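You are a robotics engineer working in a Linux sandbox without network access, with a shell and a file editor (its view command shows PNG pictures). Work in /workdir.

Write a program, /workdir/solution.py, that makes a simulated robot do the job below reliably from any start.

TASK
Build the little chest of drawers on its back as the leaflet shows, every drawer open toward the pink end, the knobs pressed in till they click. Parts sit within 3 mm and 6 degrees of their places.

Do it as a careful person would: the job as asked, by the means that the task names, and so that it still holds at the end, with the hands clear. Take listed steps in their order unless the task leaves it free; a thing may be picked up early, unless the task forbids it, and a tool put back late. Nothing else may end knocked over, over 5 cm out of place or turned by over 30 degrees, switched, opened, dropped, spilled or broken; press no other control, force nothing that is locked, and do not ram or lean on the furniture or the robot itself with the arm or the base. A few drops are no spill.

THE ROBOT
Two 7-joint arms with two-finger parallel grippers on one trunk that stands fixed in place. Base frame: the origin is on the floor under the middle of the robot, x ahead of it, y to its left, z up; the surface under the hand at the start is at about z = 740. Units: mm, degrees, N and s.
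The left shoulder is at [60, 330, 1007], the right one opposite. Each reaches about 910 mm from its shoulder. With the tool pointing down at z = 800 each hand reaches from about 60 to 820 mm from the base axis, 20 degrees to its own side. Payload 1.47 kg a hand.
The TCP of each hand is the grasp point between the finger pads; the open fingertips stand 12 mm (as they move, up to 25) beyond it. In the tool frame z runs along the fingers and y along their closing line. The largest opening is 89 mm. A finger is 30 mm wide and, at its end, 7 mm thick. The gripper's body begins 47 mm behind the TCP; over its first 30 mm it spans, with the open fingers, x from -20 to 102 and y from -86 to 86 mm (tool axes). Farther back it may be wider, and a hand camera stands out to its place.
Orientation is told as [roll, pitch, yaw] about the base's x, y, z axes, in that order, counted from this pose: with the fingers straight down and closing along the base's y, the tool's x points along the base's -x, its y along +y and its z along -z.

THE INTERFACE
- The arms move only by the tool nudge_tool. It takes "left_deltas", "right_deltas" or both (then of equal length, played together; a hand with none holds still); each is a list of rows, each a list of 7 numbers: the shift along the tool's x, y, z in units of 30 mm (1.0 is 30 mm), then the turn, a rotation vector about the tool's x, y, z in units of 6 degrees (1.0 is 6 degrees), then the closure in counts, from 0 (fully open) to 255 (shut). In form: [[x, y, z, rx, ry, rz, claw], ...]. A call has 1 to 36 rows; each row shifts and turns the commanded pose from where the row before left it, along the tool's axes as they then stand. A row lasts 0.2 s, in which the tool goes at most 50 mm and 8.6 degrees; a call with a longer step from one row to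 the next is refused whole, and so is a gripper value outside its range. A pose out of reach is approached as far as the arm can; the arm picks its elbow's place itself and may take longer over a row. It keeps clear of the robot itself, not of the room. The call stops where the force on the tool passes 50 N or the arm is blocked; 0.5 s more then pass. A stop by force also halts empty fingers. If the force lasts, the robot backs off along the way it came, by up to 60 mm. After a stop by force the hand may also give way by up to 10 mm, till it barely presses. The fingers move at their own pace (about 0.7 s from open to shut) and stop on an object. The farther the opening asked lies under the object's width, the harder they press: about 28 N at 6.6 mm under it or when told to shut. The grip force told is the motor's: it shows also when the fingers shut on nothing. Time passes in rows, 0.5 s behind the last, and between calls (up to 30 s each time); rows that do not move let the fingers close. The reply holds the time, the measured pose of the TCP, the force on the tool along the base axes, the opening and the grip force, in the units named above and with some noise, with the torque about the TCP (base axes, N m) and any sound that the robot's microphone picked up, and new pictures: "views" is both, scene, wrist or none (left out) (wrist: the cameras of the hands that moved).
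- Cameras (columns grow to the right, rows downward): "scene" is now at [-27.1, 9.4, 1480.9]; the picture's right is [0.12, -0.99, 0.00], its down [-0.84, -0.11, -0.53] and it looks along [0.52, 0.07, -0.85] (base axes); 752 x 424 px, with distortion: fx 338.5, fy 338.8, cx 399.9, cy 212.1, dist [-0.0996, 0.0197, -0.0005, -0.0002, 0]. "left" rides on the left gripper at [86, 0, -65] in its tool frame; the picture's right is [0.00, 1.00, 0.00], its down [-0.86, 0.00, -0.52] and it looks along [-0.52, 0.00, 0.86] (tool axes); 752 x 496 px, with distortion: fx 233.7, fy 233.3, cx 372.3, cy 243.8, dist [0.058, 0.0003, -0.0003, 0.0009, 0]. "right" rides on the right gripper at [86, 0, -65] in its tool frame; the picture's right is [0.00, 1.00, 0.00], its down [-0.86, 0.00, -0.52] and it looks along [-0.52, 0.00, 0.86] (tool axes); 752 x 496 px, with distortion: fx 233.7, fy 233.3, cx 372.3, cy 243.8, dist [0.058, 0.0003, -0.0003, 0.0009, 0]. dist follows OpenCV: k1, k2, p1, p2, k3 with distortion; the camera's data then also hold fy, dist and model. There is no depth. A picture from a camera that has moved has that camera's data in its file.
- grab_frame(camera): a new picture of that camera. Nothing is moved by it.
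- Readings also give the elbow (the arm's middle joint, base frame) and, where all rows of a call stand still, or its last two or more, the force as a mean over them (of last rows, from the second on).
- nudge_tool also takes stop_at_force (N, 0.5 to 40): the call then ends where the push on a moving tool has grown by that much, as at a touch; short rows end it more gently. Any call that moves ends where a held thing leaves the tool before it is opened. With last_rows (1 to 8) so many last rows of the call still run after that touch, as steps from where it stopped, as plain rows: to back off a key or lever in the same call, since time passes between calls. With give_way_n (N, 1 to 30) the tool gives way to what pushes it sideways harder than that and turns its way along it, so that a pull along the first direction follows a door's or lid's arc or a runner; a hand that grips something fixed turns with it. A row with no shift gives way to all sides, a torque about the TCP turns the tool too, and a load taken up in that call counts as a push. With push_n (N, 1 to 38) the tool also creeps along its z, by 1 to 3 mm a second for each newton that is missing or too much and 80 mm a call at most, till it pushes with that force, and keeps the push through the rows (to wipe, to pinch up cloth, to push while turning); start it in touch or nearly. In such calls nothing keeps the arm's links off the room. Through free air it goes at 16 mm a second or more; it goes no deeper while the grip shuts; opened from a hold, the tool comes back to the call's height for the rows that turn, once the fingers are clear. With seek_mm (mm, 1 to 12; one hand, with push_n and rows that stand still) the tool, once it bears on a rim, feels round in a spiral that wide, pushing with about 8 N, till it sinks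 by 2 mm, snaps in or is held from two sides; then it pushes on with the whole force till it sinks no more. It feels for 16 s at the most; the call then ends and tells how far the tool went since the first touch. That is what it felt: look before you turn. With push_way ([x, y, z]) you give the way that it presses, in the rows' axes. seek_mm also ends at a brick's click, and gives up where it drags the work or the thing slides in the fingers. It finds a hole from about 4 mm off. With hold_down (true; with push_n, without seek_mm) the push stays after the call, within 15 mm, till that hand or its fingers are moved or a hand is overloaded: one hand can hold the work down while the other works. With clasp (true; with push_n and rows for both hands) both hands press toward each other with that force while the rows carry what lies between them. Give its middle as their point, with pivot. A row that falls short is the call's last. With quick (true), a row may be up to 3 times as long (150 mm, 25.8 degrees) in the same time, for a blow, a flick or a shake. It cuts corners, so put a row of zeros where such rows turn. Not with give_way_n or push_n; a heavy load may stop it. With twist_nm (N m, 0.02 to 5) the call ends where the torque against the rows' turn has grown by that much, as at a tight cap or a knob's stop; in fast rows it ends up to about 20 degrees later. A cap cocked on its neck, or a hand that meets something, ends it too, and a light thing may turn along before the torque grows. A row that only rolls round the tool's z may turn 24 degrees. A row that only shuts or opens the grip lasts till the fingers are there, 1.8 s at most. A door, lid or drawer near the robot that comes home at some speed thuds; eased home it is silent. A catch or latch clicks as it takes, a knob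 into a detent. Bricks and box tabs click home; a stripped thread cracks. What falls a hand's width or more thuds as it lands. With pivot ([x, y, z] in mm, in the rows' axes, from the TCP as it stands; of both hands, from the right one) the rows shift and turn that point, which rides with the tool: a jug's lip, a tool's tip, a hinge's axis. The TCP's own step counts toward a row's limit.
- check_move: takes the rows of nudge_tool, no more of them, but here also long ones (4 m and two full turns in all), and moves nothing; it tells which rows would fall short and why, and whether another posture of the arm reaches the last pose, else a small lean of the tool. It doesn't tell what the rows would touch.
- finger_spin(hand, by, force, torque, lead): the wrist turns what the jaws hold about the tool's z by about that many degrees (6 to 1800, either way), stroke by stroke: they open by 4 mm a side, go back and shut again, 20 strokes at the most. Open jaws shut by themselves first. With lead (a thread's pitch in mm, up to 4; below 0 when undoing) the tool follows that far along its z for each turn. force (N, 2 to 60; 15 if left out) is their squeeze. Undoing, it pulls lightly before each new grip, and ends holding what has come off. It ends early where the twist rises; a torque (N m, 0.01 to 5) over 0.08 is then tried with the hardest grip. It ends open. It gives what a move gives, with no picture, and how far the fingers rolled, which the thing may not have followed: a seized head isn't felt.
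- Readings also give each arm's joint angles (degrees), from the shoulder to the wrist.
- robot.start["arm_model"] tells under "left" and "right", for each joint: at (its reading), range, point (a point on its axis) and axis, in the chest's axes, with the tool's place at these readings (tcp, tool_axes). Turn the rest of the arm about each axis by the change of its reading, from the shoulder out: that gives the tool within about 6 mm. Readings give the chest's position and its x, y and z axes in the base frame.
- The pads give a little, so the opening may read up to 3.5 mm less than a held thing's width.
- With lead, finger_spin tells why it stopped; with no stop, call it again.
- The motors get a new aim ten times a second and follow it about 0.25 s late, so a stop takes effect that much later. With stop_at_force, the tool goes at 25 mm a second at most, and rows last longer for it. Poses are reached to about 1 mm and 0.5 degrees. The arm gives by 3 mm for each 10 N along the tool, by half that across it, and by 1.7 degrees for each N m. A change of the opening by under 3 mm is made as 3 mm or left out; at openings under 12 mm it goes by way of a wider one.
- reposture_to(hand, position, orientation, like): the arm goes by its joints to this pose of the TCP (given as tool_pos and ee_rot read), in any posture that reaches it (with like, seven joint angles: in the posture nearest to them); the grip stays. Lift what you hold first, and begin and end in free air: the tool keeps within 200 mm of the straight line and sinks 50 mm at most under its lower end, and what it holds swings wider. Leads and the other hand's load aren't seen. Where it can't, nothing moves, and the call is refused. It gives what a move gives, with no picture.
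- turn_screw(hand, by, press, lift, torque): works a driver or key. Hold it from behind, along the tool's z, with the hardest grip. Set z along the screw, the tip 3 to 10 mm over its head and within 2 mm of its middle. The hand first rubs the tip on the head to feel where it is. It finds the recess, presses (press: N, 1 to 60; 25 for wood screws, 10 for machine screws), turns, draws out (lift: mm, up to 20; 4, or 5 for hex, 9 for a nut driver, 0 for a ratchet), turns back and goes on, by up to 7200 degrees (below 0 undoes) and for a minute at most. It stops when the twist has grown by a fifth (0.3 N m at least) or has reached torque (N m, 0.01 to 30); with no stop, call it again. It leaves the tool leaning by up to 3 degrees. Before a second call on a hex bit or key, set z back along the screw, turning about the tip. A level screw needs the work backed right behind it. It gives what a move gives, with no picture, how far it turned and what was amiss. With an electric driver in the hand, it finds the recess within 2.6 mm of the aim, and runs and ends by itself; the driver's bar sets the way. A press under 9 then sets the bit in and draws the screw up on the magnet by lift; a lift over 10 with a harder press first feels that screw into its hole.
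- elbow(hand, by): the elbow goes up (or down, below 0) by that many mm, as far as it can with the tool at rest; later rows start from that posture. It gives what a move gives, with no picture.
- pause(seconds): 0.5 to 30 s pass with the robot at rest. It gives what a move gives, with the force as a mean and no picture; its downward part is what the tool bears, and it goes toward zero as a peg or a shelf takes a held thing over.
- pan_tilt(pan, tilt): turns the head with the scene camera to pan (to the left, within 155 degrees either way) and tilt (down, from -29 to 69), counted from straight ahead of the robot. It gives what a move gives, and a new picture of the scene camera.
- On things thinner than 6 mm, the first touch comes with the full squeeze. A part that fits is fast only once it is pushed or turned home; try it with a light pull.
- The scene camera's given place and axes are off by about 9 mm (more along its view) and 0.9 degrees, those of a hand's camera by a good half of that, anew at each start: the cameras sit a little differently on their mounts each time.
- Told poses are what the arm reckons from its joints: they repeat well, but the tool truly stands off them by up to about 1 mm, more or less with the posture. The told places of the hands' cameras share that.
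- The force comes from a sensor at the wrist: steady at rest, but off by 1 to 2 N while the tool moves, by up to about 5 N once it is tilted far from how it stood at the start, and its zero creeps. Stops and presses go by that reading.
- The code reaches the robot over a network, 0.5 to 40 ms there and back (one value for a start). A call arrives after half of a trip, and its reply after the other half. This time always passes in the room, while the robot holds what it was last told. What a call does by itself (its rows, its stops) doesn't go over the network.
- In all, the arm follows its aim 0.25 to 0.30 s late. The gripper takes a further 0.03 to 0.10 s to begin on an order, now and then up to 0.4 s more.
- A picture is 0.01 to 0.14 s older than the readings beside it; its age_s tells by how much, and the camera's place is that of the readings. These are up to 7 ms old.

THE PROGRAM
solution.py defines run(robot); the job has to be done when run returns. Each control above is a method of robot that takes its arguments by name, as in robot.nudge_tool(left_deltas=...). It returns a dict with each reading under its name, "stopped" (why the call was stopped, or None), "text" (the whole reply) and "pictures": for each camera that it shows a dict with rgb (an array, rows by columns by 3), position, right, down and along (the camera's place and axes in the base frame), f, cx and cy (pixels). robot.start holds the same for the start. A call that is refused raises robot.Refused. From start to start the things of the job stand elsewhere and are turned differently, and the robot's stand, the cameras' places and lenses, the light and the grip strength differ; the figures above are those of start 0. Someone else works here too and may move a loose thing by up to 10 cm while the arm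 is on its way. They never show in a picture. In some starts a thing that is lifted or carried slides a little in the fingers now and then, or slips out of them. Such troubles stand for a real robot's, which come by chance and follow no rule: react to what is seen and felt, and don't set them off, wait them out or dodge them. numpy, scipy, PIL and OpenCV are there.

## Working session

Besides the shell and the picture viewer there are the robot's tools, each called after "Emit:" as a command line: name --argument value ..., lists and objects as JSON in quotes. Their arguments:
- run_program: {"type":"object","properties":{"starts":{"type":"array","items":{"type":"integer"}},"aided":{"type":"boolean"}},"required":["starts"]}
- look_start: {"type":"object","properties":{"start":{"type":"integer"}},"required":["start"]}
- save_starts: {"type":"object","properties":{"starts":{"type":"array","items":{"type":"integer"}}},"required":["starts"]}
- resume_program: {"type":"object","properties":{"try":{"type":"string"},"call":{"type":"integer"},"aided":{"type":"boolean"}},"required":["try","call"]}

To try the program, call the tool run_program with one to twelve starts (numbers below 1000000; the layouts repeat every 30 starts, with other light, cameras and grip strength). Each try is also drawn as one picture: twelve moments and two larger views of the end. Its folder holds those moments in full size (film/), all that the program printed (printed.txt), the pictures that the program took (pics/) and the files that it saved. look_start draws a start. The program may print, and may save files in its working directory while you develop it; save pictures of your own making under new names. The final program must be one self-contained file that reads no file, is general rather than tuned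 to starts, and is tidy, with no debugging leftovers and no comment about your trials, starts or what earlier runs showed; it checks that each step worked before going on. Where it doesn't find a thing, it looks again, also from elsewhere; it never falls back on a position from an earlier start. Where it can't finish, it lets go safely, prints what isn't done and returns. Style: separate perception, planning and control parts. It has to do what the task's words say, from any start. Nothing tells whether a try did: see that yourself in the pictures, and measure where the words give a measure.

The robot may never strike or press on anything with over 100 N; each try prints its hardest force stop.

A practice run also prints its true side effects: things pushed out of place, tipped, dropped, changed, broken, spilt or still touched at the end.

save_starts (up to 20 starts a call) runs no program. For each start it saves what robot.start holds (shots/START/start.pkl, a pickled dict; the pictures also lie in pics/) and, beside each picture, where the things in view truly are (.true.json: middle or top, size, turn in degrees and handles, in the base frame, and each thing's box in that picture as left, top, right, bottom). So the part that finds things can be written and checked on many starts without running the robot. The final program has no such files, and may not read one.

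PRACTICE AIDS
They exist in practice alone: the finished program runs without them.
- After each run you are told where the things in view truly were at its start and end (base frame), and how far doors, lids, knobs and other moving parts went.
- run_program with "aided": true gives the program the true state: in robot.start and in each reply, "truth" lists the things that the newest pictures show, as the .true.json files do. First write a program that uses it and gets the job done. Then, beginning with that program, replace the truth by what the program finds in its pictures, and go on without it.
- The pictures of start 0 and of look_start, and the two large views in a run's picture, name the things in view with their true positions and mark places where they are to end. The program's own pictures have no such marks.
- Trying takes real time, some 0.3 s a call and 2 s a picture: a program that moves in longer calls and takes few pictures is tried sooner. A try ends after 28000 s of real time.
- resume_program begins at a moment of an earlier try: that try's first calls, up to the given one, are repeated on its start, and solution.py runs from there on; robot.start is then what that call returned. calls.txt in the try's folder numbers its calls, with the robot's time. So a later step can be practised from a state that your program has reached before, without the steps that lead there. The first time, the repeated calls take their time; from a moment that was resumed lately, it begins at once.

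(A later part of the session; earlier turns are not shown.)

```bash
cd /workdir; cat src/45_tracking.py src/50_motion_planning.py
```

```text
# ======================================================================================
# Perception: keeping track of the parts
# ======================================================================================


def spun(frame, shape, axis):
    """The pose turned half round one of its own axes, about the shape's middle."""
    return frame @ pose(shape.middle) @ turn(*(180 * np.eye(3)[axis])) @ pose(-shape.middle)


def face_unevenness(pictures, frame, side, screens):
    """How unevenly lit a drawer's big face is in its best view: an open side is uneven. None without such a view."""
    grid = np.stack(np.meshgrid(np.arange(-22, 23, 2.0), [19.0 * side], np.arange(8, 53, 2.0)), -1).reshape(-1, 3)
    points, middle = apply(frame, grid), apply(frame, grid.mean(0))
    sizes = [side * frame[:3, 1] @ (p.eye - middle) * p.focal[0] / ((p.eye - middle) ** 2).sum() for p in pictures]
    for k in np.argsort(sizes)[::-1]:
        if sizes[k] > 0.13 and pictures[k].shows(points, screens).all():
            light = np.log(sample(pictures[k].smooth, pictures[k].project(points)).sum(1) + 6)
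            light = cv2.blur(light.reshape(23, 23), (3, 3)).ravel()
            plane = np.c_[np.ones(len(grid)), grid[:, ::2]]
            return float(np.std(light - plane @ np.linalg.lstsq(plane, light, rcond=None)[0]))
    return None


def shows_hole(pictures, frame, screens):
    """Whether the drawer's face that should have the hole has it; None if no picture looks at that face."""
    angles = np.arange(8) * math.pi / 4
    ring = np.c_[np.cos(angles), np.sin(angles), np.zeros(8)]
    spots = np.array([(x, y, DEPTH) for x in (-1.5, 0, 1.5) for y in (-1.5, 0, 1.5)])
    face = apply(frame, DEPTH * UP)
    sizes = [frame[:3, 2] @ (p.eye - face) * p.focal[0] / ((p.eye - face) ** 2).sum() * p.shows(face[None], screens)[0]
             for p in pictures]
    if max(sizes, default=0) < 0.3:
        return None
    picture = pictures[int(np.argmax(sizes))]

    def light(points):
        return sample(picture.smooth, picture.project(apply(frame, points))).sum(-1)

    return bool((light(spots) / light(spots[:, None] + 6 * ring).min(1)).min() < 0.85)


class Tracker:
    """Keeps the world's things in line with the pictures."""

    def __init__(self, world):
        self.world = world

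    def _mates(self, thing):
        """The things that move with this one."""
        return [thing] if thing.place is None else self.world.chest

    def _screens(self, thing, frame):
        """What may hide a thing that has this pose."""
        middle, screens = apply(frame, thing.shape.middle), Boxes()
        for mate in self._mates(thing):
            if mate is not thing:
                screens += mate.shape.boxes.moved(frame @ inverse(thing.pose) @ mate.pose)
        above = middle[2] - 3 if thing.kind == "knob" else -math.inf
        return (screens + self.world.solids(self._mates(thing), near=middle, above=above)).grown(-0.2)

    def _fit(self, thing, frame, pictures, wide=1.0):
        """Slides and turns a pose, at its height, to where the pictures show the thing. Also how well they agree."""
        shape, screens = thing.shape, self._screens(thing, frame)
        views = nearest_views(pictures, apply(frame, shape.middle), 4, 0.7 * shape.half[1])
        if thing.kind == "knob":
            lying = abs(frame[2, 2]) < 0.5
            for reach, yaws, cell in ((6 * wide, range(0, 360, 12), 0.6), (2, range(-10, 11, 2), 0.3)):
                frame, score = match_silhouette(views[:3], shape, ["brass"], frame, reach, yaws if lying else [0], screens, cell)
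            return frame, score
        swing = wide * min(5.0, 170 / np.linalg.norm(shape.half))
        ranges = {0: (3 * wide, 0.75 * wide), 1: (3 * wide, 0.75 * wide), 5: (swing, swing / 4)}
        if thing.kind in DIVIDERS and frame[2, 2] > 0.99:
            pivot, spread = frame, (3, 3, 0.01, 2, 0, 3)
        else:
            pivot, spread = pose(apply(frame, shape.middle)), (3, 3, 0.01, 0, 0, 3)
        return fit_pose(views, shape, search_pose(views, shape, frame, pivot, ranges, screens), pivot, spread, screens)

    def _fit_freely(self, thing, frame, witnesses):
        """Refines a pose in all six ways. Also gives how well edges and paint agree with it."""
        pictures, shape, screens = [w.picture for w in witnesses], thing.shape, self._screens(thing, frame)
        if thing.kind == "knob":
            return self._fit(thing, frame, pictures)
        frame, merit = fit_pose(pictures, shape, self._turned_right(thing, frame, pictures),
                                pose(apply(frame, shape.middle)), [3] * 6, screens)
        paint, seen = np.sum([w.paint_at(apply(frame, shape.core)) for w in witnesses], (0, 2))
        return levelled(frame, shape), merit * paint / max(seen, 0.4 * len(shape.core))

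    def _turned_right(self, thing, frame, pictures):
        """Of the poses with the same silhouette, the one that the details show; in doubt, the nearest to the last."""
        shape, screens = thing.shape, self.world.solids([thing], coarse=True).grown(2)
        options = [frame, spun(frame, shape, 2)]
        options += [spun(option, shape, 1) for option in options]

        def merit(option):
            nearness = -gap(option, thing.pose)[1] / 1000
            if thing.kind == "drawer":
                mouth, bottom = (face_unevenness(pictures, option, side, screens) for side in (-1, 1))
                holes = [shows_hole(pictures, end, screens) for end in (option, spun(option, shape, 1))]
                votes = [0 if u is None else np.clip((u - 0.065) / 0.03, -1, 1) for u in (mouth, bottom)]
                votes += [0 if h is None else 2 * h - 1 for h in holes]
                return np.dot(votes, (1, -1, 1, -1)) + nearness
            if thing.kind in DIVIDERS:
                views = nearest_views(pictures, apply(frame, shape.middle), 3, 20)
                outlines = [Outline(p, shape, option, self._screens(thing, option)) for p in views]
                return sum(o.strength(option[None])[0] - 0.2 * len(o.points) for o in outlines if len(o.points)) + nearness
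            return option[2, 2] + nearness

        return frame if thing.kind == "knob" else max(options, key=merit)

    def _moved(self, thing, frame):
        """Takes over a new pose; what is built together moves together."""
        motion = frame @ inverse(thing.pose)
        if gap(frame, thing.pose)[0] > 8:
            thing.missed = []
        for part in self._mates(thing):
            part.pose, part.lost = rigid(motion @ part.pose), False

    def _looks(self, thing):
        """The shape and the paints by which a thing's silhouette is known."""
        if thing.place is None or thing.kind == "back":
            return thing.shape, paints_of(thing.kind, thing.colour)
        return Shape(thing.shape.hull, []), ["blue", "board", "gold"] + list(ROWS)

    def follow(self, thing, pictures):
        """Refines the pose of a thing that should be about where it was. Tells whether it is there."""
        frame, merit = self._fit(thing, thing.pose, pictures)
        if merit < 0.75 and thing.kind != "knob":
            rough, score = match_silhouette(nearest_views(pictures, thing.middle, 3), *self._looks(thing), thing.pose, 14,
                                            np.arange(-12, 13, 3), self.world.solids(self._mates(thing)).grown(1.5))
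            if score > 0.2:
                frame, merit = max((frame, merit), self._fit(thing, rough, pictures), key=lambda fit: fit[1])
        if merit < (0.3 if thing.kind == "knob" else 0.42):
            return False
        lying = thing.kind in DIVIDERS and abs(frame[2, 2]) < 0.8
        self._moved(thing, self._turned_right(thing, frame, pictures) if thing.kind == "drawer" or lying else frame)
        return True

    def candidates(self, thing, pictures, rests=None, tries=4):
        """Rough poses of a lost thing as it may rest on the table, as (score, pose), the best first."""
        if thing.place is not None:
            rests = [(shift(z=TABLE + thing.place[2, 3]), 180)]
        found = search(pictures, *self._looks(thing), rests or RESTS[thing.kind], self.world, self._mates(thing), tries)
        others = self.world.solids(self._mates(thing), coarse=True)
        return [(score, frame) for score, frame in found
                if score > 0.15 and others.distance(apply(frame, [thing.shape.middle]))[0] > 0]

    def seek(self, thing, pictures, rests=None):
        """Searches the whole table for a lost thing. Tells whether it was found."""
        fits = [(score, *self._fit(thing, frame, pictures, 1.4)) for score, frame in self.candidates(thing, pictures, rests)[:4]]
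        fits = [fit for fit in fits if fit[2] > (0.3 if thing.kind == "knob" else 0.45)]
        if fits:
            frame = max(fits, key=lambda fit: fit[2] * math.sqrt(fit[0]))[1]
            self._moved(thing, self._turned_right(thing, frame, pictures) if thing.place is None else
                        min(frame, spun(frame, thing.shape, 2), key=lambda option: gap(option, thing.pose)[1]))
        return bool(fits)

    def seek_anyhow(self, thing, pictures, near, reach):
        """Searches round a place for a loose part, however it lies. Tells whether it was found."""
        known = self.world.solids([thing]).grown(-0.3)
        witnesses = [Witness(p, paints_of(thing.kind, thing.colour), known) for p in pictures]
        frames = knob_poses(witnesses, near, reach) if thing.kind == "knob" else \
            tumbled_poses(witnesses, thing.shape, near, reach)
        seats = {tuple(place[:2, 3]): self.world.seat(place) for place in self.world.places_for(thing)}
        slots = [self.world.rack.pose @ shift(0, k * RACK_PITCH, RACK_FLOOR) for k in (-1, 0, 1) if thing.kind in DIVIDERS]
        frames += [frame for frame in [*seats.values(), *slots, thing.pose] if np.linalg.norm((frame[:3, 3] - near)[:2]) < reach]
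        frames += [self._fit(thing, frame, pictures, 1.4)[0] for _, frame in self.candidates(thing, pictures, tries=2)[:2]]
        frame, merit = max((self._fit_freely(thing, frame, witnesses) for frame in frames), key=lambda fit: fit[1],
                           default=(None, 0))
        if merit > 0.4:
            self._moved(thing, frame)
        return merit > 0.4

    def seek_in_rack(self, dividers, pictures):
        """Finds these dividers side by side in their rack. Tells whether all of them were found."""
        others, best = self.world.solids(dividers).grown(1.5), (0.55 * len(dividers), None)
        for spot in rack_spots(pictures, self.world, others):
            boards = top_edges(nearest_views(pictures, spot, 3), spot, others, len(dividers))
            for order in itertools.permutations(boards, len(dividers)):
                scores, frames = zip(*(board[thing.kind] for board, thing in zip(order, dividers)))
                if all(abs(wrap(yaw_of(frame) - yaw_of(frames[0]), 180)) < 7 for frame in frames):
                    best = max(best, (sum(scores), frames), key=lambda option: option[0])
            if best[0] > 0.75 * len(dividers):
                break
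        for thing, frame in zip(dividers, best[1] or ()):
            self._moved(thing, frame)
        found = best[1] is not None and all([self.follow(thing, pictures) for thing in dividers])
        if found and len(dividers) == 3:
            middle = np.mean([thing.middle for thing in dividers], 0)
            self._moved(self.world.rack, flat_pose(*middle[:2], TABLE, yaw_of(dividers[0].pose)))
        return found

    def glimpse(self, thing, pictures):
        """Places a standing thing roughly, by its silhouette alone."""
        for score, frame in self.candidates(thing, pictures, [UPRIGHT], 3)[:1]:
            if score > 0.3:
                self._moved(thing, frame)

    def follow_chest(self, pictures):
        """Refines the chest's pose, and then where the dividers stand in their play. Tells whether it is there."""
        if not self.follow(self.world.base, pictures):
            return False
        for part in self.world.chest:
            if part.kind in DIVIDERS:
                screens, seat = self.world.solids([part], near=part.middle).grown(-0.2), self.world.seat(part.place)
                part.pose = fit_pose(pictures, part.shape, seat, seat, (0, 0.3, 0, 0, 0, 0.25), screens)[0]
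        return True

    def opening_for(self, thing, place, picture):
        """The seat of a part, moved to the middle of the opening that it has to go through."""
        seat = self.world.seat(place)
        if thing.kind == "knob":
            top = seat[:3, 3] - KNOB_COLLAR * UP
            drawer = min((t for t in self.world.chest if t.kind == "drawer"), key=lambda t: np.linalg.norm(t.middle - top))
            pixel = find_hole(picture, top, 3)
            if pixel is not None and picture.shows(top[None], thing.shape.boxes.grown(2).moved(thing.pose))[0]:
                drawer.pose = pose(picture.on_level(pixel, top[2])[0] - apply(drawer.pose, DEPTH * UP)) @ drawer.pose
            return pose(apply(drawer.pose, (DEPTH + KNOB_COLLAR) * UP), seat[:3, :3])
        if thing.kind == "drawer":
            for part in self.world.chest:
                home = self.world.seat(part.place)
                if part.kind in DIVIDERS and abs(apply(inverse(home), seat[:3, 3])[1]) < 35:
                    offset = apply(inverse(part.pose), seat[:3, 3])[1] - apply(inverse(home), seat[:3, 3])[1]
                    seat = pose(-offset / 2 * home[:3, 1]) @ seat
            seat = seat @ shift(x=math.copysign(0.2, place[0, 3]))
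        return seat

    def height_over_seat(self, thing, pictures):
        """Fits a part that has been let go in the chest. Gives how high it stands; None if it isn't seen there."""
        seat = self.world.seat(thing.place)
        if thing.kind == "knob":
            others = self.world.solids([thing], above=seat[2, 3])
            return 0.0 if match_silhouette(pictures, thing.shape, ["brass"], seat, 3, [0], others, 0.5)[1] > 0.15 else None
        screens, fits = self.world.solids([thing], near=thing.middle).grown(-0.2), []
        for height in (0, 4, 8, 12, 16, 20):
            fits.append(fit_pose(pictures, thing.shape, raised(seat, height), seat, (0.4, 0.4, 30, 0.1, 0.1, 0.5), screens))
            if fits[-1][1] > 0.7:
                break
        frame, merit = max(fits, key=lambda fit: fit[1])
        return frame[2, 3] - seat[2, 3] if merit > 0.35 else None

    def held_pose(self, thing, pictures, opening):
        """Where a held thing truly is, as it may have slid or swung between the pads; where it was, if that is unclear.

        The first picture is the holding hand's, which sees a board that it pinches only edge-on."""
        if thing.kind == "knob":
            frame, score = match_silhouette(pictures, thing.shape, ["brass"], thing.pose, 7, [0], Boxes(), 0.25)
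            return frame if score > 0.45 else thing.pose
        screens, watched = self.world.solids([thing], near=thing.middle).grown(-0.2), len(pictures) > 1
        pivot, free = pictures[0].tool @ shift(z=fingertip(opening) - 9), (2, 1, 2, 0.4, 2, 0.3)
        start = search_pose(pictures, thing.shape, thing.pose, pivot, {0: (1.5, 0.5), 1: (1.5, 0.5)}, screens)
        frame, merit = fit_pose(pictures, thing.shape, start, pivot, free if watched else (1, 1, 0.2, 0.4, 0.6, 0.3),
                                screens, thing.pose)
        if watched or merit < 0.7 and (thing.kind not in DIVIDERS or opening > 10):
            start = search_pose(pictures[-1:], thing.shape, frame, pivot, {0: (9, 1), 2: (12, 1), 4: (16, 1)}, screens)
            other = fit_pose(pictures, thing.shape, start, pivot, free, screens)
            if other[1] > merit + (0.03 if watched else 0.12):
                frame, merit = other
        return frame if merit > 0.3 else thing.pose

# ======================================================================================
# Planning: room for the hand and the arm, postures, and routes between them
# ======================================================================================

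HAND_DOWN = np.diag([-1.0, 1.0, -1.0])


def tool_down(x, y, z, yaw):
    return flat_pose(x, y, z, yaw) @ pose(axes=HAND_DOWN)


def backed(tool, distance):
    return tool @ shift(z=-distance)


def vantage(point, yaw, height, slant):
    """The tool's pose at that height over the table for a picture of a point, seen with that slope from upright."""
    return tool_down(point[0], point[1], TABLE + height, yaw) @ shift(x=slant * (height + 35) - 86)


def posture_cost(joints):
    """Prefers a raised elbow and joints well inside their ranges."""
    def beyond(values, limit):
        return np.maximum(values - limit, 0)

    q = joints.T
    return ((q[2] / 60) ** 2 + (beyond(np.abs(q[0]), 70) / 40) ** 2 + (beyond(np.abs(q[6]), 135) / 15) ** 2
            + (beyond(np.abs(q[4]), 140) / 20) ** 2 + (beyond(-q[5], 60) / 20) ** 2 + (beyond(q[5], 125) / 20) ** 2
            + (beyond(q[3], 150) / 15) ** 2 + (beyond(-q[3], -50) / 20) ** 2 + (beyond(-q[1], 45) / 25) ** 2)


class MotionPlanner:
    """Answers where a hand fits, how its arm can stand there, and how it gets there.

    `parking` holds each arm's joint angles for waiting."""

    def __init__(self, world, hands):
        self.world, self.hands = world, hands
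        self.parking = {}

    def room_for(self, shape, frame, skip=(), clutter=True):
        """How far a shape at that pose keeps from everything but the table and the things skipped."""
        points = apply(frame, shape.skin)
        if points[:, 2].min() < TABLE - 0.5:
            return points[:, 2].min() - TABLE
        near = [t for t in self.world.things
                if t not in skip and not t.lost and np.linalg.norm(t.middle - frame[:3, 3]) < 260]
        room = self.world.distance(points, self.world.solids(skip, near=frame[:3, 3]), clutter).min()
        if near:
            room = min(room, shape.boxes.moved(frame).distance(np.concatenate([t.skin for t in near])).min())
        return room

    def room_for_hand(self, tools, opening, skip=(), clutter=True):
        return min(self.room_for(hand_shape(round(opening)), tool, skip, clutter) for tool in tools)

    def other(self, hand):
        return self.hands[1 - self.hands.index(hand)]

    @staticmethod
    def _outline(hand, tools, opening, cargo):
        """Points on the hand and its cargo for each of the tool's poses."""
        points = hand_shape(round(opening)).skin[::5]
        if cargo is not None:
            points = np.vstack([points, apply(cargo[1], cargo[0].shape.hull.surface(30.0))])
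        return apply_each(tools, points)

    def room_for_arm(self, hand, joints, opening, cargo=None, whole=False):
        """For rows of joint angles: the arm's distance from the room and the robot; if `whole`, the hand's too."""
        tools, balls = hand.arm.body(joints)
        radii = ARM_BALLS[:, 4]
        outline = self._outline(hand, tools, opening, cargo)
        solids = self.world.solids([h.load for h in self.hands] + [cargo and cargo[0]], coarse=True)
        room = (np.minimum(self.world.distance(balls, solids), balls[:, :, 2] - TABLE) - radii).min(1)
        if whole:
            room = np.minimum(room, np.minimum(self.world.distance(outline, solids), outline[:, :, 2] - TABLE).min(1))

        def apart(points, sizes, others, other_sizes):
            distances = np.linalg.norm(points[:, :, None] - others[:, None], axis=3)
            return (distances - np.reshape(sizes, (-1, 1)) - other_sizes).min((1, 2))

        other = self.other(hand)
        other_tool, other_balls = other.arm.body(other.joints if whole else self.parking.get(other, other.joints))
        other_hand = hand_shape(round(other.opening)).boxes.moved(other_tool[0]) + STAND
        if other.load is not None:
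            other_hand += other.load.shape.hull.moved(other_tool[0] @ other.grip)
        rooms = [room, apart(balls, radii, other_balls, radii), apart(outline, 0, other_balls, radii),
                 apart(outline, 0, balls[:, :7], radii[:7]), apart(balls[:, 8:], radii[8:], balls[:, :2], radii[:2]),
                 other_hand.distance(outline.reshape(-1, 3)).reshape(len(tools), -1).min(1),
                 (other_hand.distance(balls[:, 2:].reshape(-1, 3)).reshape(len(tools), -1) - radii[2:]).min(1)]
        return np.min(rooms, 0)

    def stance(self, hand, tools, opening=WIDEST, cargo=None, beside=False):
        """The best posture at the first pose from which the arm goes straight on to the others, and its cost.

        The other arm is taken to be parked, unless this one is to stand `beside` it."""
        if np.linalg.norm(tools[-1][:3, 3] - hand.arm.shoulder) > 920:
            return None, math.inf
        options = [hand.arm.postures(tool) for tool in tools]
        if not all(len(o) for o in options):
            return None, math.inf
        first = options[0][np.argsort(posture_cost(options[0]))[:160:2]]
        cost, current = np.zeros(len(first)), first
        for others in [first] + options[1:]:
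            jumps = np.linalg.norm(current[:, None] - others[None], axis=2)
            current = others[jumps.argmin(1)]
            room = self.room_for_arm(hand, current, opening, cargo, beside)
            cost = np.maximum(cost, posture_cost(current) + (np.maximum(50 - room, 0) / 18) ** 2)
            cost[(room < 10) | (jumps.min(1) > 70)] = math.inf
        best = np.argmin(cost + np.linalg.norm(first - hand.joints, axis=1) / 400)
        return (first[best], cost[best]) if cost[best] < 12 else (None, math.inf)

    def lookout(self, hand, point, yaw, height, slant):
        """The tool's pose nearest to that vantage which the arm reaches with ease; None if there is none."""
        for share, swing in itertools.product(np.arange(0, 0.6, 0.06), (0, 25, -25)):
            tool = vantage(point + share * (hand.arm.shoulder - point), yaw + swing, height, slant)
            if self.room_for_hand([tool], WIDEST) > 30 and self.stance(hand, [tool])[1] < 3:
                return tool
        return None

    def side_view(self, hand, board):
        """The posture from which the hand's camera sees the face of a board in the other hand; None if there is none."""
        best = None, 6.0
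        for swing, side, height in itertools.product((0, 25, -25, 50, -50), (90, -90), (160, 200)):
            joints, cost = self.stance(hand, [vantage(board.middle, yaw_of(board.pose) + side + swing, height, 1.4)], beside=True)
            best = min(best, (joints, cost + abs(swing) / 25), key=lambda option: option[1])
        return best[0]

    def toucher(self, point):
        """The hand and the tool's pose for touching a point from above with the shut fingertips."""
        tools = [tool_down(*point, yaw) @ shift(z=-fingertip(0)) for yaw in range(0, 360, 30)]
        return min(itertools.product(self.hands, tools), key=lambda option: self.stance(
            option[0], [raised(option[1], 60), option[1]], 0)[1] + max(20 - self.room_for_hand([raised(option[1], 20)], 0), 0))

    def route(self, hand, goal, attempt=0):
        """Postures that lead the arm by its joints to the goal, clear of everything; None if none is found."""
        start, cargo = hand.joints, hand.cargo
        ends = self.room_for_arm(hand, np.array([start, goal]), hand.opening, cargo, True)

        def steps(a, b, size):
            return np.linspace(a, b, int(np.abs(b - a).max() / size) + 2)

        def free(stops):
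            path = np.concatenate([steps(a, b, 4.0) for a, b in zip(stops, stops[1:])])
            away = [np.abs(path - end).max(1) for end in (start, goal)]
            needed = np.min([np.full(len(path), 22.0)] + [e - 3 + 0.5 * a for e, a in zip(ends, away)], 0)
            return (self.room_for_arm(hand, path, hand.opening, cargo, True) > needed).all()

        def lifted(joints, height):
            options = hand.arm.postures(raised(hand.arm.body(joints)[0][0], height))
            return options[np.linalg.norm(options - joints, axis=1).argmin()] if len(options) else joints

        def candidates():
            yield []
            for height in (60, 140):
                yield [lifted((start + goal) / 2, height)]
                yield [lifted(start, height), lifted(goal, height)]
            dice = np.random.default_rng(attempt)
            low, high = hand.arm.limits[:, 0] + 12, hand.arm.limits[:, 1] - 12
            for k in range(150):
                middle = np.clip((start + goal) / 2 + dice.normal(0, 12 + k / 5, 7), low, high)
                yield [lifted(start, 60), middle, lifted(goal, 60)] if k % 2 else [middle]

        for vias in itertools.islice(candidates(), attempt, None):
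            stops = [start] + vias + [goal]
            if free(stops):
                return [q for a, b in zip(stops, stops[1:]) for q in steps(a, b, 100.0)[1:]]
        return None
```

```bash
cd /workdir; cat src/60_move_planning.py
```

```text
# ======================================================================================
# Planning: grips, the places in the chest, and which hand takes what where
# ======================================================================================

HOVER = 60.0     # a hand arrives this far before a grip


class Grip:
    """The tool's pose in a part's axes, the width between the pads, and the opening to go in with.

    `short` is how far over its seat the part has to be let go; None if the grip only serves to move it about.
    If it `bears`, the fingertips press on what the part lies on, or they would ride over its thin edges."""

    def __init__(self, tool, width, opening, cost=0.0, short=None, bears=False):
        self.tool, self.width, self.opening, self.cost, self.short, self.bears = tool, width, opening, cost, short, bears


def pinch(point, yaw, width, depth, lean=0.0):
    """The tool's pose when the fingertips reach that deep past a point."""
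    return tool_down(*point, yaw) @ turn(y=lean) @ shift(z=depth - fingertip(width))


def centred(held, meant):
    """A part's pose in the tool's axes once the pads have shut on it: they square it and push it to their middle."""
    slip = held @ inverse(meant)
    squared = turn(y=rotation_vector(slip)[1]) @ meant
    return shift(*(apply(slip, (0, 0, 15)) - apply(squared @ inverse(meant), (0, 0, 15))) * (1, 0, 1)) @ squared


def sleeve_grips():
    for quarter, along, yaw in itertools.product((0, 90, 180, 270), (0, -28, 28), (0, 180)):
        point = along, 60.0 if quarter % 180 else 65.6, DEPTH
        yield Grip(turn(z=quarter) @ pinch(point, yaw, 4.9, 24), 4.9, 26, abs(along) / 20, 0)


def divider_grips(places):
    """From above by its faces, at the given places or else near an end."""
    for along, yaw in itertools.product((*places, -39, 39), (0, 180)):
        yield Grip(pinch((along, 0, DEPTH), yaw, 3, 17), 3, 22, 0 if along in places else 0.9, 0)


def drawer_grips():
    """From above by its sides; or by its bottom and the rim of its open side, where the sides are not free."""
    for yaw, aside, opening in itertools.product((90, -90), (0, -9, 9), (70, 62)):
        yield Grip(pinch((0, aside, DEPTH), yaw, 54, 15), 54, opening, abs(aside) / 9 + (70 - opening) / 8, 17)
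    for yaw, aside in itertools.product((0, 180), (-16, 16)):
        yield Grip(pinch((aside, 0, DEPTH), yaw, 38, 15), 38, 48, 5, 17)


def box_grips(shape):
    """Grips from every side across a part's hull: near an end, which leaves the other hand room, or in the middle."""
    for axes in QUARTER_TURNS:
        length, width, height = 2 * np.abs(axes.T) @ shape.half

        def tool(along, depth):
            return pose(shape.middle, axes) @ shift(along, 0, depth - height / 2 - fingertip(width))

        if width < 65:
            for side in (1, -1) if height > 15 else (1, 0, -1):
                yield Grip(tool(side * min(length / 2 - 13, 40), min(15, height + 7)), width, max(width + 12, 22), 1)
            for along in (0, -18, 18, -36, 36) if height < 15 else ():
                yield Grip(tool(along, height), width, width + 6, 3 + (along / 12) ** 2, bears=True)


def knob_grips():
    """For a knob that lies with its x axis up, or stands on its head. The first two let a level hand build it in."""
    def low_pinch(rest, yaw, width, middle, lean, inset):
        reach = (rest[2, 3] - TABLE - 1 - inset * math.sin(math.radians(abs(lean)))) / math.cos(math.radians(lean))
        corner = shift(np.sign(lean) * (15 - inset), 0, reach - fingertip(width))
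        return pose(axes=rest[:3, :3].T) @ tool_down(middle, 0, 0, yaw) @ turn(y=lean) @ corner

    (lying, _), (standing, _) = RESTS["knob"]
    for opening, cost in ((28, 0), (21, 1.5)):
        yield Grip(low_pinch(lying, 0, 14, 0, -7, 23.5), 14, opening, cost, 0)
    for yaw, side in itertools.product((0, 90, 180, 270), (1, -1)):
        width, middle = (22, 6.5) if yaw % 180 else (14, 0)
        for lean, inset in ((2, 15), (12, 4), (28, 5), (42, 4.5)):
            cost = 1 + lean / 20 + (width - 14) / 3
            yield Grip(low_pinch(lying, yaw, width, middle, side * lean, inset), width, width + 8, cost)
        yield Grip(low_pinch(standing, yaw, 14, 0, side * 42, 4.5), 14, 24, 4)


GRIPS = {"sleeve": list(sleeve_grips()), "long divider": list(divider_grips((0,))),
         "cross divider": list(divider_grips((-21, 21))), "drawer": list(drawer_grips()), "knob": list(knob_grips())}
FITTING = {kind: [grip for grip in grips if grip.short is not None] for kind, grips in GRIPS.items()}
for _kind in ("sleeve", "drawer", *DIVIDERS):
    GRIPS[_kind] += box_grips(SHAPES[_kind])


@functools.lru_cache(maxsize=None)
def go_together(first, second):
    """Whether one hand can come for a part with the second grip, and the other then leave it from the first."""
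    if first.tool[:3, 2] @ second.tool[:3, 2] > 0.5:
        return False
    giver, taker = hand_shape(round(first.opening)), hand_shape(round(second.opening))
    between = [inverse(backed(first.tool, a)) @ backed(second.tool, b) for a, b in ((0, 0), (0, 30), (30, 0))]
    return all(giver.boxes.distance(apply(frame, taker.skin)).min() > 9 for frame in between)


def rests_for_relay(thing):
    """How a part can be left on the table, over its origin. A knob that stands on its head is left to topple."""
    if thing.kind == "knob" and thing.pose[2, 2] < -0.8:
        return [shift(z=TABLE + 12) @ turn(x, y) @ turn(x=180) for x, y in ((65, 0), (-65, 0), (0, 65), (0, -65))]
    return [RESTS[thing.kind][0][0]]


def as_held(thing, grip):
    """A part's pose about its middle when the hand that has it points straight down."""
    return pose(axes=HAND_DOWN @ grip.tool[:3, :3].T) @ pose(-thing.shape.middle)


def touches(thing):
    """Ways to set the shut fingertips on a part, as grips: on its highest points, as they would slip on a slope."""
    skin = thing.skin
    top = skin[skin[:, 2] > skin[:, 2].max() - 2.5]
    for yaw in range(0, 360, 45):
        tool = tool_down(*top[:, :2].mean(0), top[:, 2].max() + fingertip(0), yaw)
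        yield Grip(inverse(thing.pose) @ tool, 0, 0)


class Move:
    """What a hand does with a thing and a grip; `action` is one of these:

    "build in" at the `place` of the chest, "set down" at the `spot`, "drag" along the table to the `spot`,
    or "hand over" at the `spot` in the air, where the other hand takes it with the `second` grip."""

    def __init__(self, action, cost, thing, hand, grip, place=None, spot=None, second=None):
        self.action, self.cost, self.thing, self.hand, self.grip = action, cost, thing, hand, grip
        self.place, self.spot, self.second = place, spot, second
        self.watched = False     # whether the other hand's camera has the part in view


class MovePlanner:
    """Chooses the next move."""

    def __init__(self, world, motion):
        self.world, self.motion = world, motion
        self._stances = {}

    def _stance_cost(self, hand, first, last, opening):
        """The cost of the arm's posture for going from one pose to the other; poses within a few mm share it."""
        key = hand.side, tuple(np.round(np.r_[first[:3], last[:3]] / (0.05, 0.05, 0.05, 5)).ravel())
        if key not in self._stances:
            self._stances[key] = self.motion.stance(hand, [first, last], opening)[1]
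        return self._stances[key]

    def _takes(self, thing, frame, grips, hands=None, daring=False):
        """The cost of each hand and grip that can take the thing from that pose, or leave it there.

        The clutter is known only roughly, and errs on the large side: if `daring`, fingers may feel their way into it."""
        costs = {}
        for grip in grips:
            tool = frame @ grip.tool
            if tool[2, 2] > -0.5:
                continue
            tools, cost = [backed(tool, 3.5 * grip.bears), backed(tool, 25)], grip.cost + 6 * thing.missed.count(grip)
            room = self.motion.room_for_hand(tools, grip.opening, [thing])
            if daring and room <= 1:
                cost += 10 - max(room, -20) / 2 + 6 * len(thing.missed)
                room = self.motion.room_for_hand(tools, grip.opening, [thing], clutter=False)
            for hand in (hands or self.motion.hands) if room > 1 else ():
                more = self._stance_cost(hand, backed(tool, HOVER), tool, grip.opening) + (max(7 - room, 0) / 3) ** 2
                if more < math.inf:
                    costs[hand, grip] = cost + more
        return costs

    def _build_cost(self, thing, hand, grip, place):
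        tool = raised(self.world.seat(place) @ grip.tool, grip.short)
        skip = [thing] + (self.world.chest if thing.kind != "knob" else [])
        room = self.motion.room_for_hand([tool], grip.width + 8, skip)
        if room < 2:
            return math.inf
        return self._stance_cost(hand, raised(tool, ENTRY[thing.kind] + 40), tool, grip.width) + (max(4 - room, 0) / 1.5) ** 2

    def _knob_outlook(self, thing, places):
        """For each free hole: the least cost of the holes that are left once it has its knob."""
        holes = sorted({tuple(place[:2, 3]) for place in places})
        grip, ways = FITTING["knob"][0], {hole: [] for hole in holes}
        knobs = {hole: thing.shape.skin + self.world.seat(shift(*hole, places[0][2, 3]))[:3, 3] for hole in holes}
        for place in places:
            cost = min(self._build_cost(thing, hand, grip, place) for hand in self.motion.hands)
            fingers = hand_shape(grip.width + 8).boxes.moved(self.world.seat(place) @ grip.tool)
            barred_by = {hole for hole in holes if fingers.distance(knobs[hole]).min() < 4}
            ways[tuple(place[:2, 3])].append((min(cost, 50), barred_by))

        @functools.lru_cache(maxsize=None)
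        def rest(filled):
            return min((min([cost for cost, barred_by in ways[hole] if not barred_by & filled] + [50])
                        + rest(filled | {hole}) for hole in holes if hole not in filled), default=0)

        return {hole: rest(frozenset([hole])) for hole in holes}

    def _builder(self, thing):
        """A function that gives the cost and the best place for building the part in with a hand and a grip."""
        places = self.world.places_for(thing)
        outlook = self._knob_outlook(thing, places) if thing.kind == "knob" else {}
        least = min(outlook.values(), default=0)

        @functools.lru_cache(maxsize=None)
        def best(hand, grip):
            options = [(self._build_cost(thing, hand, grip, place) + outlook.get(tuple(place[:2, 3]), 0) - least, place)
                       for place in (places if grip.short is not None else ())]
            return min(options, key=lambda option: option[0], default=(math.inf, None))

        return best

    def _spots(self, thing):
        """Points of clear table that both hands reach, the best first."""
        points = Grid(25.0).at(TABLE + 5).reshape(-1, 3)
        radius = np.linalg.norm(thing.shape.half[:2])
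        points = points[self.world.on_table(points, radius + 60)]
        room = self.world.distance(points, self.world.solids([thing], coarse=True)) - radius
        reach = np.max([np.linalg.norm((points - hand.arm.shoulder)[:, :2], axis=1) for hand in self.motion.hands], 0)
        merit = np.minimum(room, 60) - np.maximum(reach - 600, 0) / 3 - 1000 * (room < 12)
        for _ in range(8):
            point = points[merit.argmax()]
            if merit.max() > -500:
                yield point * (1, 1, 0)
            merit[np.linalg.norm(points - point, axis=1) < 55] = -1000

    def _relay(self, thing, builder, takes):
        """The best move to a spot of the table from which the thing can be built in; None if there is none."""
        if thing.kind in DIVIDERS:
            return self._perch(thing, takes)
        takes = sorted(takes.items(), key=lambda take: take[1])[:6]
        fitting = [grip for grip in FITTING[thing.kind] if grip.cost < 1]
        rests, best = rests_for_relay(thing), None
        for rank, point in enumerate(self._spots(thing) if takes else ()):
            for rest, yaw in itertools.product(rests, range(0, 360, 45)):
                spot = flat_pose(*point, yaw) @ rest
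                onward = 0 if len(rests) > 1 else min((cost + builder(*key)[0] for key, cost in
                                                       self._takes(thing, spot, fitting).items()), default=math.inf)
                for (hand, grip), cost in takes:
                    cost += 5 + onward + rank / 2
                    if cost < (best.cost if best else math.inf):
                        cost += self._takes(thing, spot, [grip], [hand]).get((hand, grip), math.inf)
                        if cost < (best.cost if best else math.inf):
                            best = Move("set down", cost, thing, hand, grip, spot=spot)
            if best and best.cost < takes[0][1] + 9 + 2 * rank:
                break
        return best

    def _perch(self, thing, takes):
        """The best move that lays a board over a corner of the chest, where the fingers can reach well past its edges."""
        deep, moves = [grip for grip in GRIPS[thing.kind] if grip.width == DEPTH and not grip.bears], []
        for (hand, grip), cost in sorted((take for take in takes.items() if take[0][1].bears), key=lambda take: take[1])[:3]:
            for x, y, yaw in itertools.product((1, -1), (1, -1), (0, 180)):
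                corner = self.world.base.pose @ flat_pose(48 * x, 54 * y, DEPTH + 1.5, yaw - 45 * x * y)
                spot = corner @ as_held(thing, grip)
                more = self._takes(thing, spot, [grip], [hand]).get((hand, grip), math.inf)
                more += min(self._takes(thing, spot, deep, [hand]).values(), default=math.inf)
                moves.append(Move("set down", cost + more + np.linalg.norm(corner[:3, 3] - thing.middle) / 100 + 13,
                                  thing, hand, grip, spot=spot))
        return self._cheapest(moves)

    def _meeting(self, thing, giver, first, second):
        """The cost and the pose in the air at which a part can pass from one grip to the other."""
        taker, ways = self.motion.other(giver), (first.tool[:3, 2], second.tool[:3, 2])
        across = unit(ways[0] - ways[1])
        down = unit(ways[0] + ways[1]) if ways[0] @ ways[1] > -0.9 else -first.tool[:3, 0]
        toward = unit(taker.arm.shoulder - giver.arm.shoulder)
        axes = np.array([toward, -UP, np.cross(toward, -UP)]).T @ np.array([across, down, np.cross(across, down)])
        best = math.inf, None
        for pitch, yaw, depth, y, height in itertools.product((0, -35, 30, -70), (0, 30, -30), (130, 190), (0, 100, -100), (130, 200)):
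            frame = flat_pose(self.world.extent[0] + depth, y, TABLE + height, yaw) @ turn(y=pitch) @ pose(axes=axes)
            frame, cost = frame @ pose(-thing.shape.middle), height / 200
            for hand, grip in ((giver, first), (taker, second)):
                tool = frame @ grip.tool
                if cost < best[0]:
                    cost += self._stance_cost(hand, backed(tool, HOVER), tool, grip.opening)
                    cost += math.inf if self.motion.room_for_hand([tool], grip.opening, [thing]) < 25 else 0
            if cost < best[0] and self.motion.room_for(thing.shape, frame, [thing]) > 25:
                best = cost, frame
            if best[0] < 2.5:
                break
        return best

    def _handover(self, thing, builder, takes):
        """The best move that passes the thing to the other hand, to be built in or passed back; None if there is none."""
        def passes(giver, first, grips):
            return [(builder(self.motion.other(giver), second)[0] + second.cost, second)
                    for second in grips if go_together(first, second)]

        options, fitting = [], [grip for grip in FITTING[thing.kind] if grip.cost < 1]
        for (hand, grip), cost in sorted(takes.items(), key=lambda take: take[1])[:6] if thing.kind != "knob" else ():
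            for more, second in passes(hand, grip, GRIPS[thing.kind]):
                back = min((rest for rest, _ in passes(self.motion.other(hand), second, fitting)), default=math.inf)
                options.append((cost + 7 + 16 * grip.bears + min(more, back + second.cost + 7), hand, grip, second))
        best = None
        for cost, hand, grip, second in sorted(options, key=lambda option: option[0])[:12]:
            if cost + 2 < (best.cost if best else math.inf):
                more, spot = self._meeting(thing, hand, grip, second)
                if cost + more < (best.cost if best else math.inf):
                    best = Move("hand over", cost + more, thing, hand, grip, spot=spot, second=second)
        return best

    def _drag(self, thing):
        """The best move that slides the thing to where it can be gripped, on what bears it or on the table; or None."""
        motion, options, solids = self.motion, [], self.world.solids([thing])
        under = np.array([(*(thing.middle[:2] + (x, y)), thing.skin[:, 2].min() - 3) for x in (-12, 12) for y in (-12, 12)])
        least = min(motion.room_for(thing.shape, raised(thing.pose, 1), [thing]), 3) - 1
        for yaw in range(0, 360, 30):
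            for length in range(10, 161, 10):
                way = turn(z=yaw) @ shift(x=length) @ turn(z=-yaw)
                if motion.room_for(thing.shape, raised(way @ thing.pose, 1), [thing]) < least or not \
                        self.world.on_table(apply(way, thing.skin), 25).all():
                    break
                resting = levelled(way @ thing.pose, thing.shape, anyhow=True)
                room = motion.room_for(thing.shape, raised(resting, 1), [thing])
                if solids.distance(apply(way, under)).max() < 0:
                    options.append((length / 40, way, way @ thing.pose))
                elif room > 5:
                    options.append((length / 40 + max(28 - room, 0) / 3, way, resting))
        moves = []
        for cost, way, resting in sorted(options, key=lambda option: option[0])[:50]:
            cost += 6 + min(self._takes(thing, resting, GRIPS[thing.kind]).values(), default=math.inf)
            for grip in touches(thing) if cost < math.inf else ():
                tools = [thing.pose @ grip.tool, way @ thing.pose @ grip.tool]
                room = motion.room_for_hand([raised(tool, 1) for tool in tools], grip.opening, [thing])
                for hand in motion.hands if room > 1 else ():
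                    more = self._stance_cost(hand, raised(tools[0], HOVER), tools[1], grip.opening) + max(8 - room, 0) / 2
                    moves.append(Move("drag", cost + more, thing, hand, grip, spot=way @ thing.pose))
            if any(move.cost < 12 for move in moves):
                break
        return self._cheapest(moves)

    def _make_room(self, thing):
        """The best move that takes a loose part next to the thing out of the way; None if there is none."""
        moves = []
        for other in self.world.loose("drawer", "knob"):
            distance = other.shape.hull.moved(other.pose).distance(thing.skin).min()
            if other is not thing and not other.lost and distance < 30:
                move = self._relay(other, self._builder(other), self._takes(other, other.pose, GRIPS[other.kind]))
                other.lost = True
                afterwards = min(self._takes(thing, thing.pose, GRIPS[thing.kind]).values(), default=math.inf)
                other.lost = False
                if move:
                    move.cost += min(afterwards, 15) + distance / 10 + 3 * other.troubles
                    moves.append(move)
        return self._cheapest(moves)

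    @staticmethod
    def _cheapest(moves):
        return min((move for move in moves if move and move.cost < math.inf), key=lambda move: move.cost, default=None)

    def next_move(self, things):
        """The best move for one of these parts: straight into the chest if one can go there. None if there is none."""
        self._stances = {key: cost for key, cost in self._stances.items() if cost < math.inf}
        builders, moves = {}, []
        for thing in things:
            builder = builders[str(thing)] = builders.get(str(thing)) or self._builder(thing)
            for (hand, grip), cost in self._takes(thing, thing.pose, FITTING[thing.kind], daring=True).items():
                more, place = builder(hand, grip)
                moves.append(Move("build in", cost + more, thing, hand, grip, place=place))
        for thing in things:
            best = self._cheapest(moves)
            if best is None or best.cost > (9 if best.place is not None else 20):
                takes = self._takes(thing, thing.pose, GRIPS[thing.kind], daring=True)
                ways = [way(thing, builders[str(thing)], takes) for way in (self._relay, self._handover)]
                if not any(ways) or min(takes.values()) > (16 if thing.kind == "knob" else 10):
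                    ways.append(self._drag(thing) or self._make_room(thing))
                moves += ways
        return self._cheapest(moves)

    def onward(self, thing, hand, grip):
        """The best move for a part that is in the hand; None if there is none."""
        builder = self._builder(thing)
        cost, place = builder(hand, grip)
        if cost < math.inf:
            return Move("build in", cost, thing, hand, grip, place=place)
        return self._cheapest(way(thing, builder, {(hand, grip): 0}) for way in (self._relay, self._handover))

    def putting_away(self, thing, hand, grip):
        """A move that leaves a held part on clear table, about as it is held; None if there is none."""
        for point, yaw in itertools.product(self._spots(thing), range(0, 360, 45)):
            spot = flat_pose(*point, yaw) @ as_held(thing, grip)
            lowest = min(apply(spot, thing.shape.skin)[:, 2].min(),
                         apply(spot @ grip.tool, hand_shape(round(grip.opening)).skin)[:, 2].min())
            if self._takes(thing, raised(spot, TABLE - lowest), [grip], [hand]):
                return Move("set down", 0, thing, hand, grip, spot=raised(spot, TABLE - lowest))
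        return None
```

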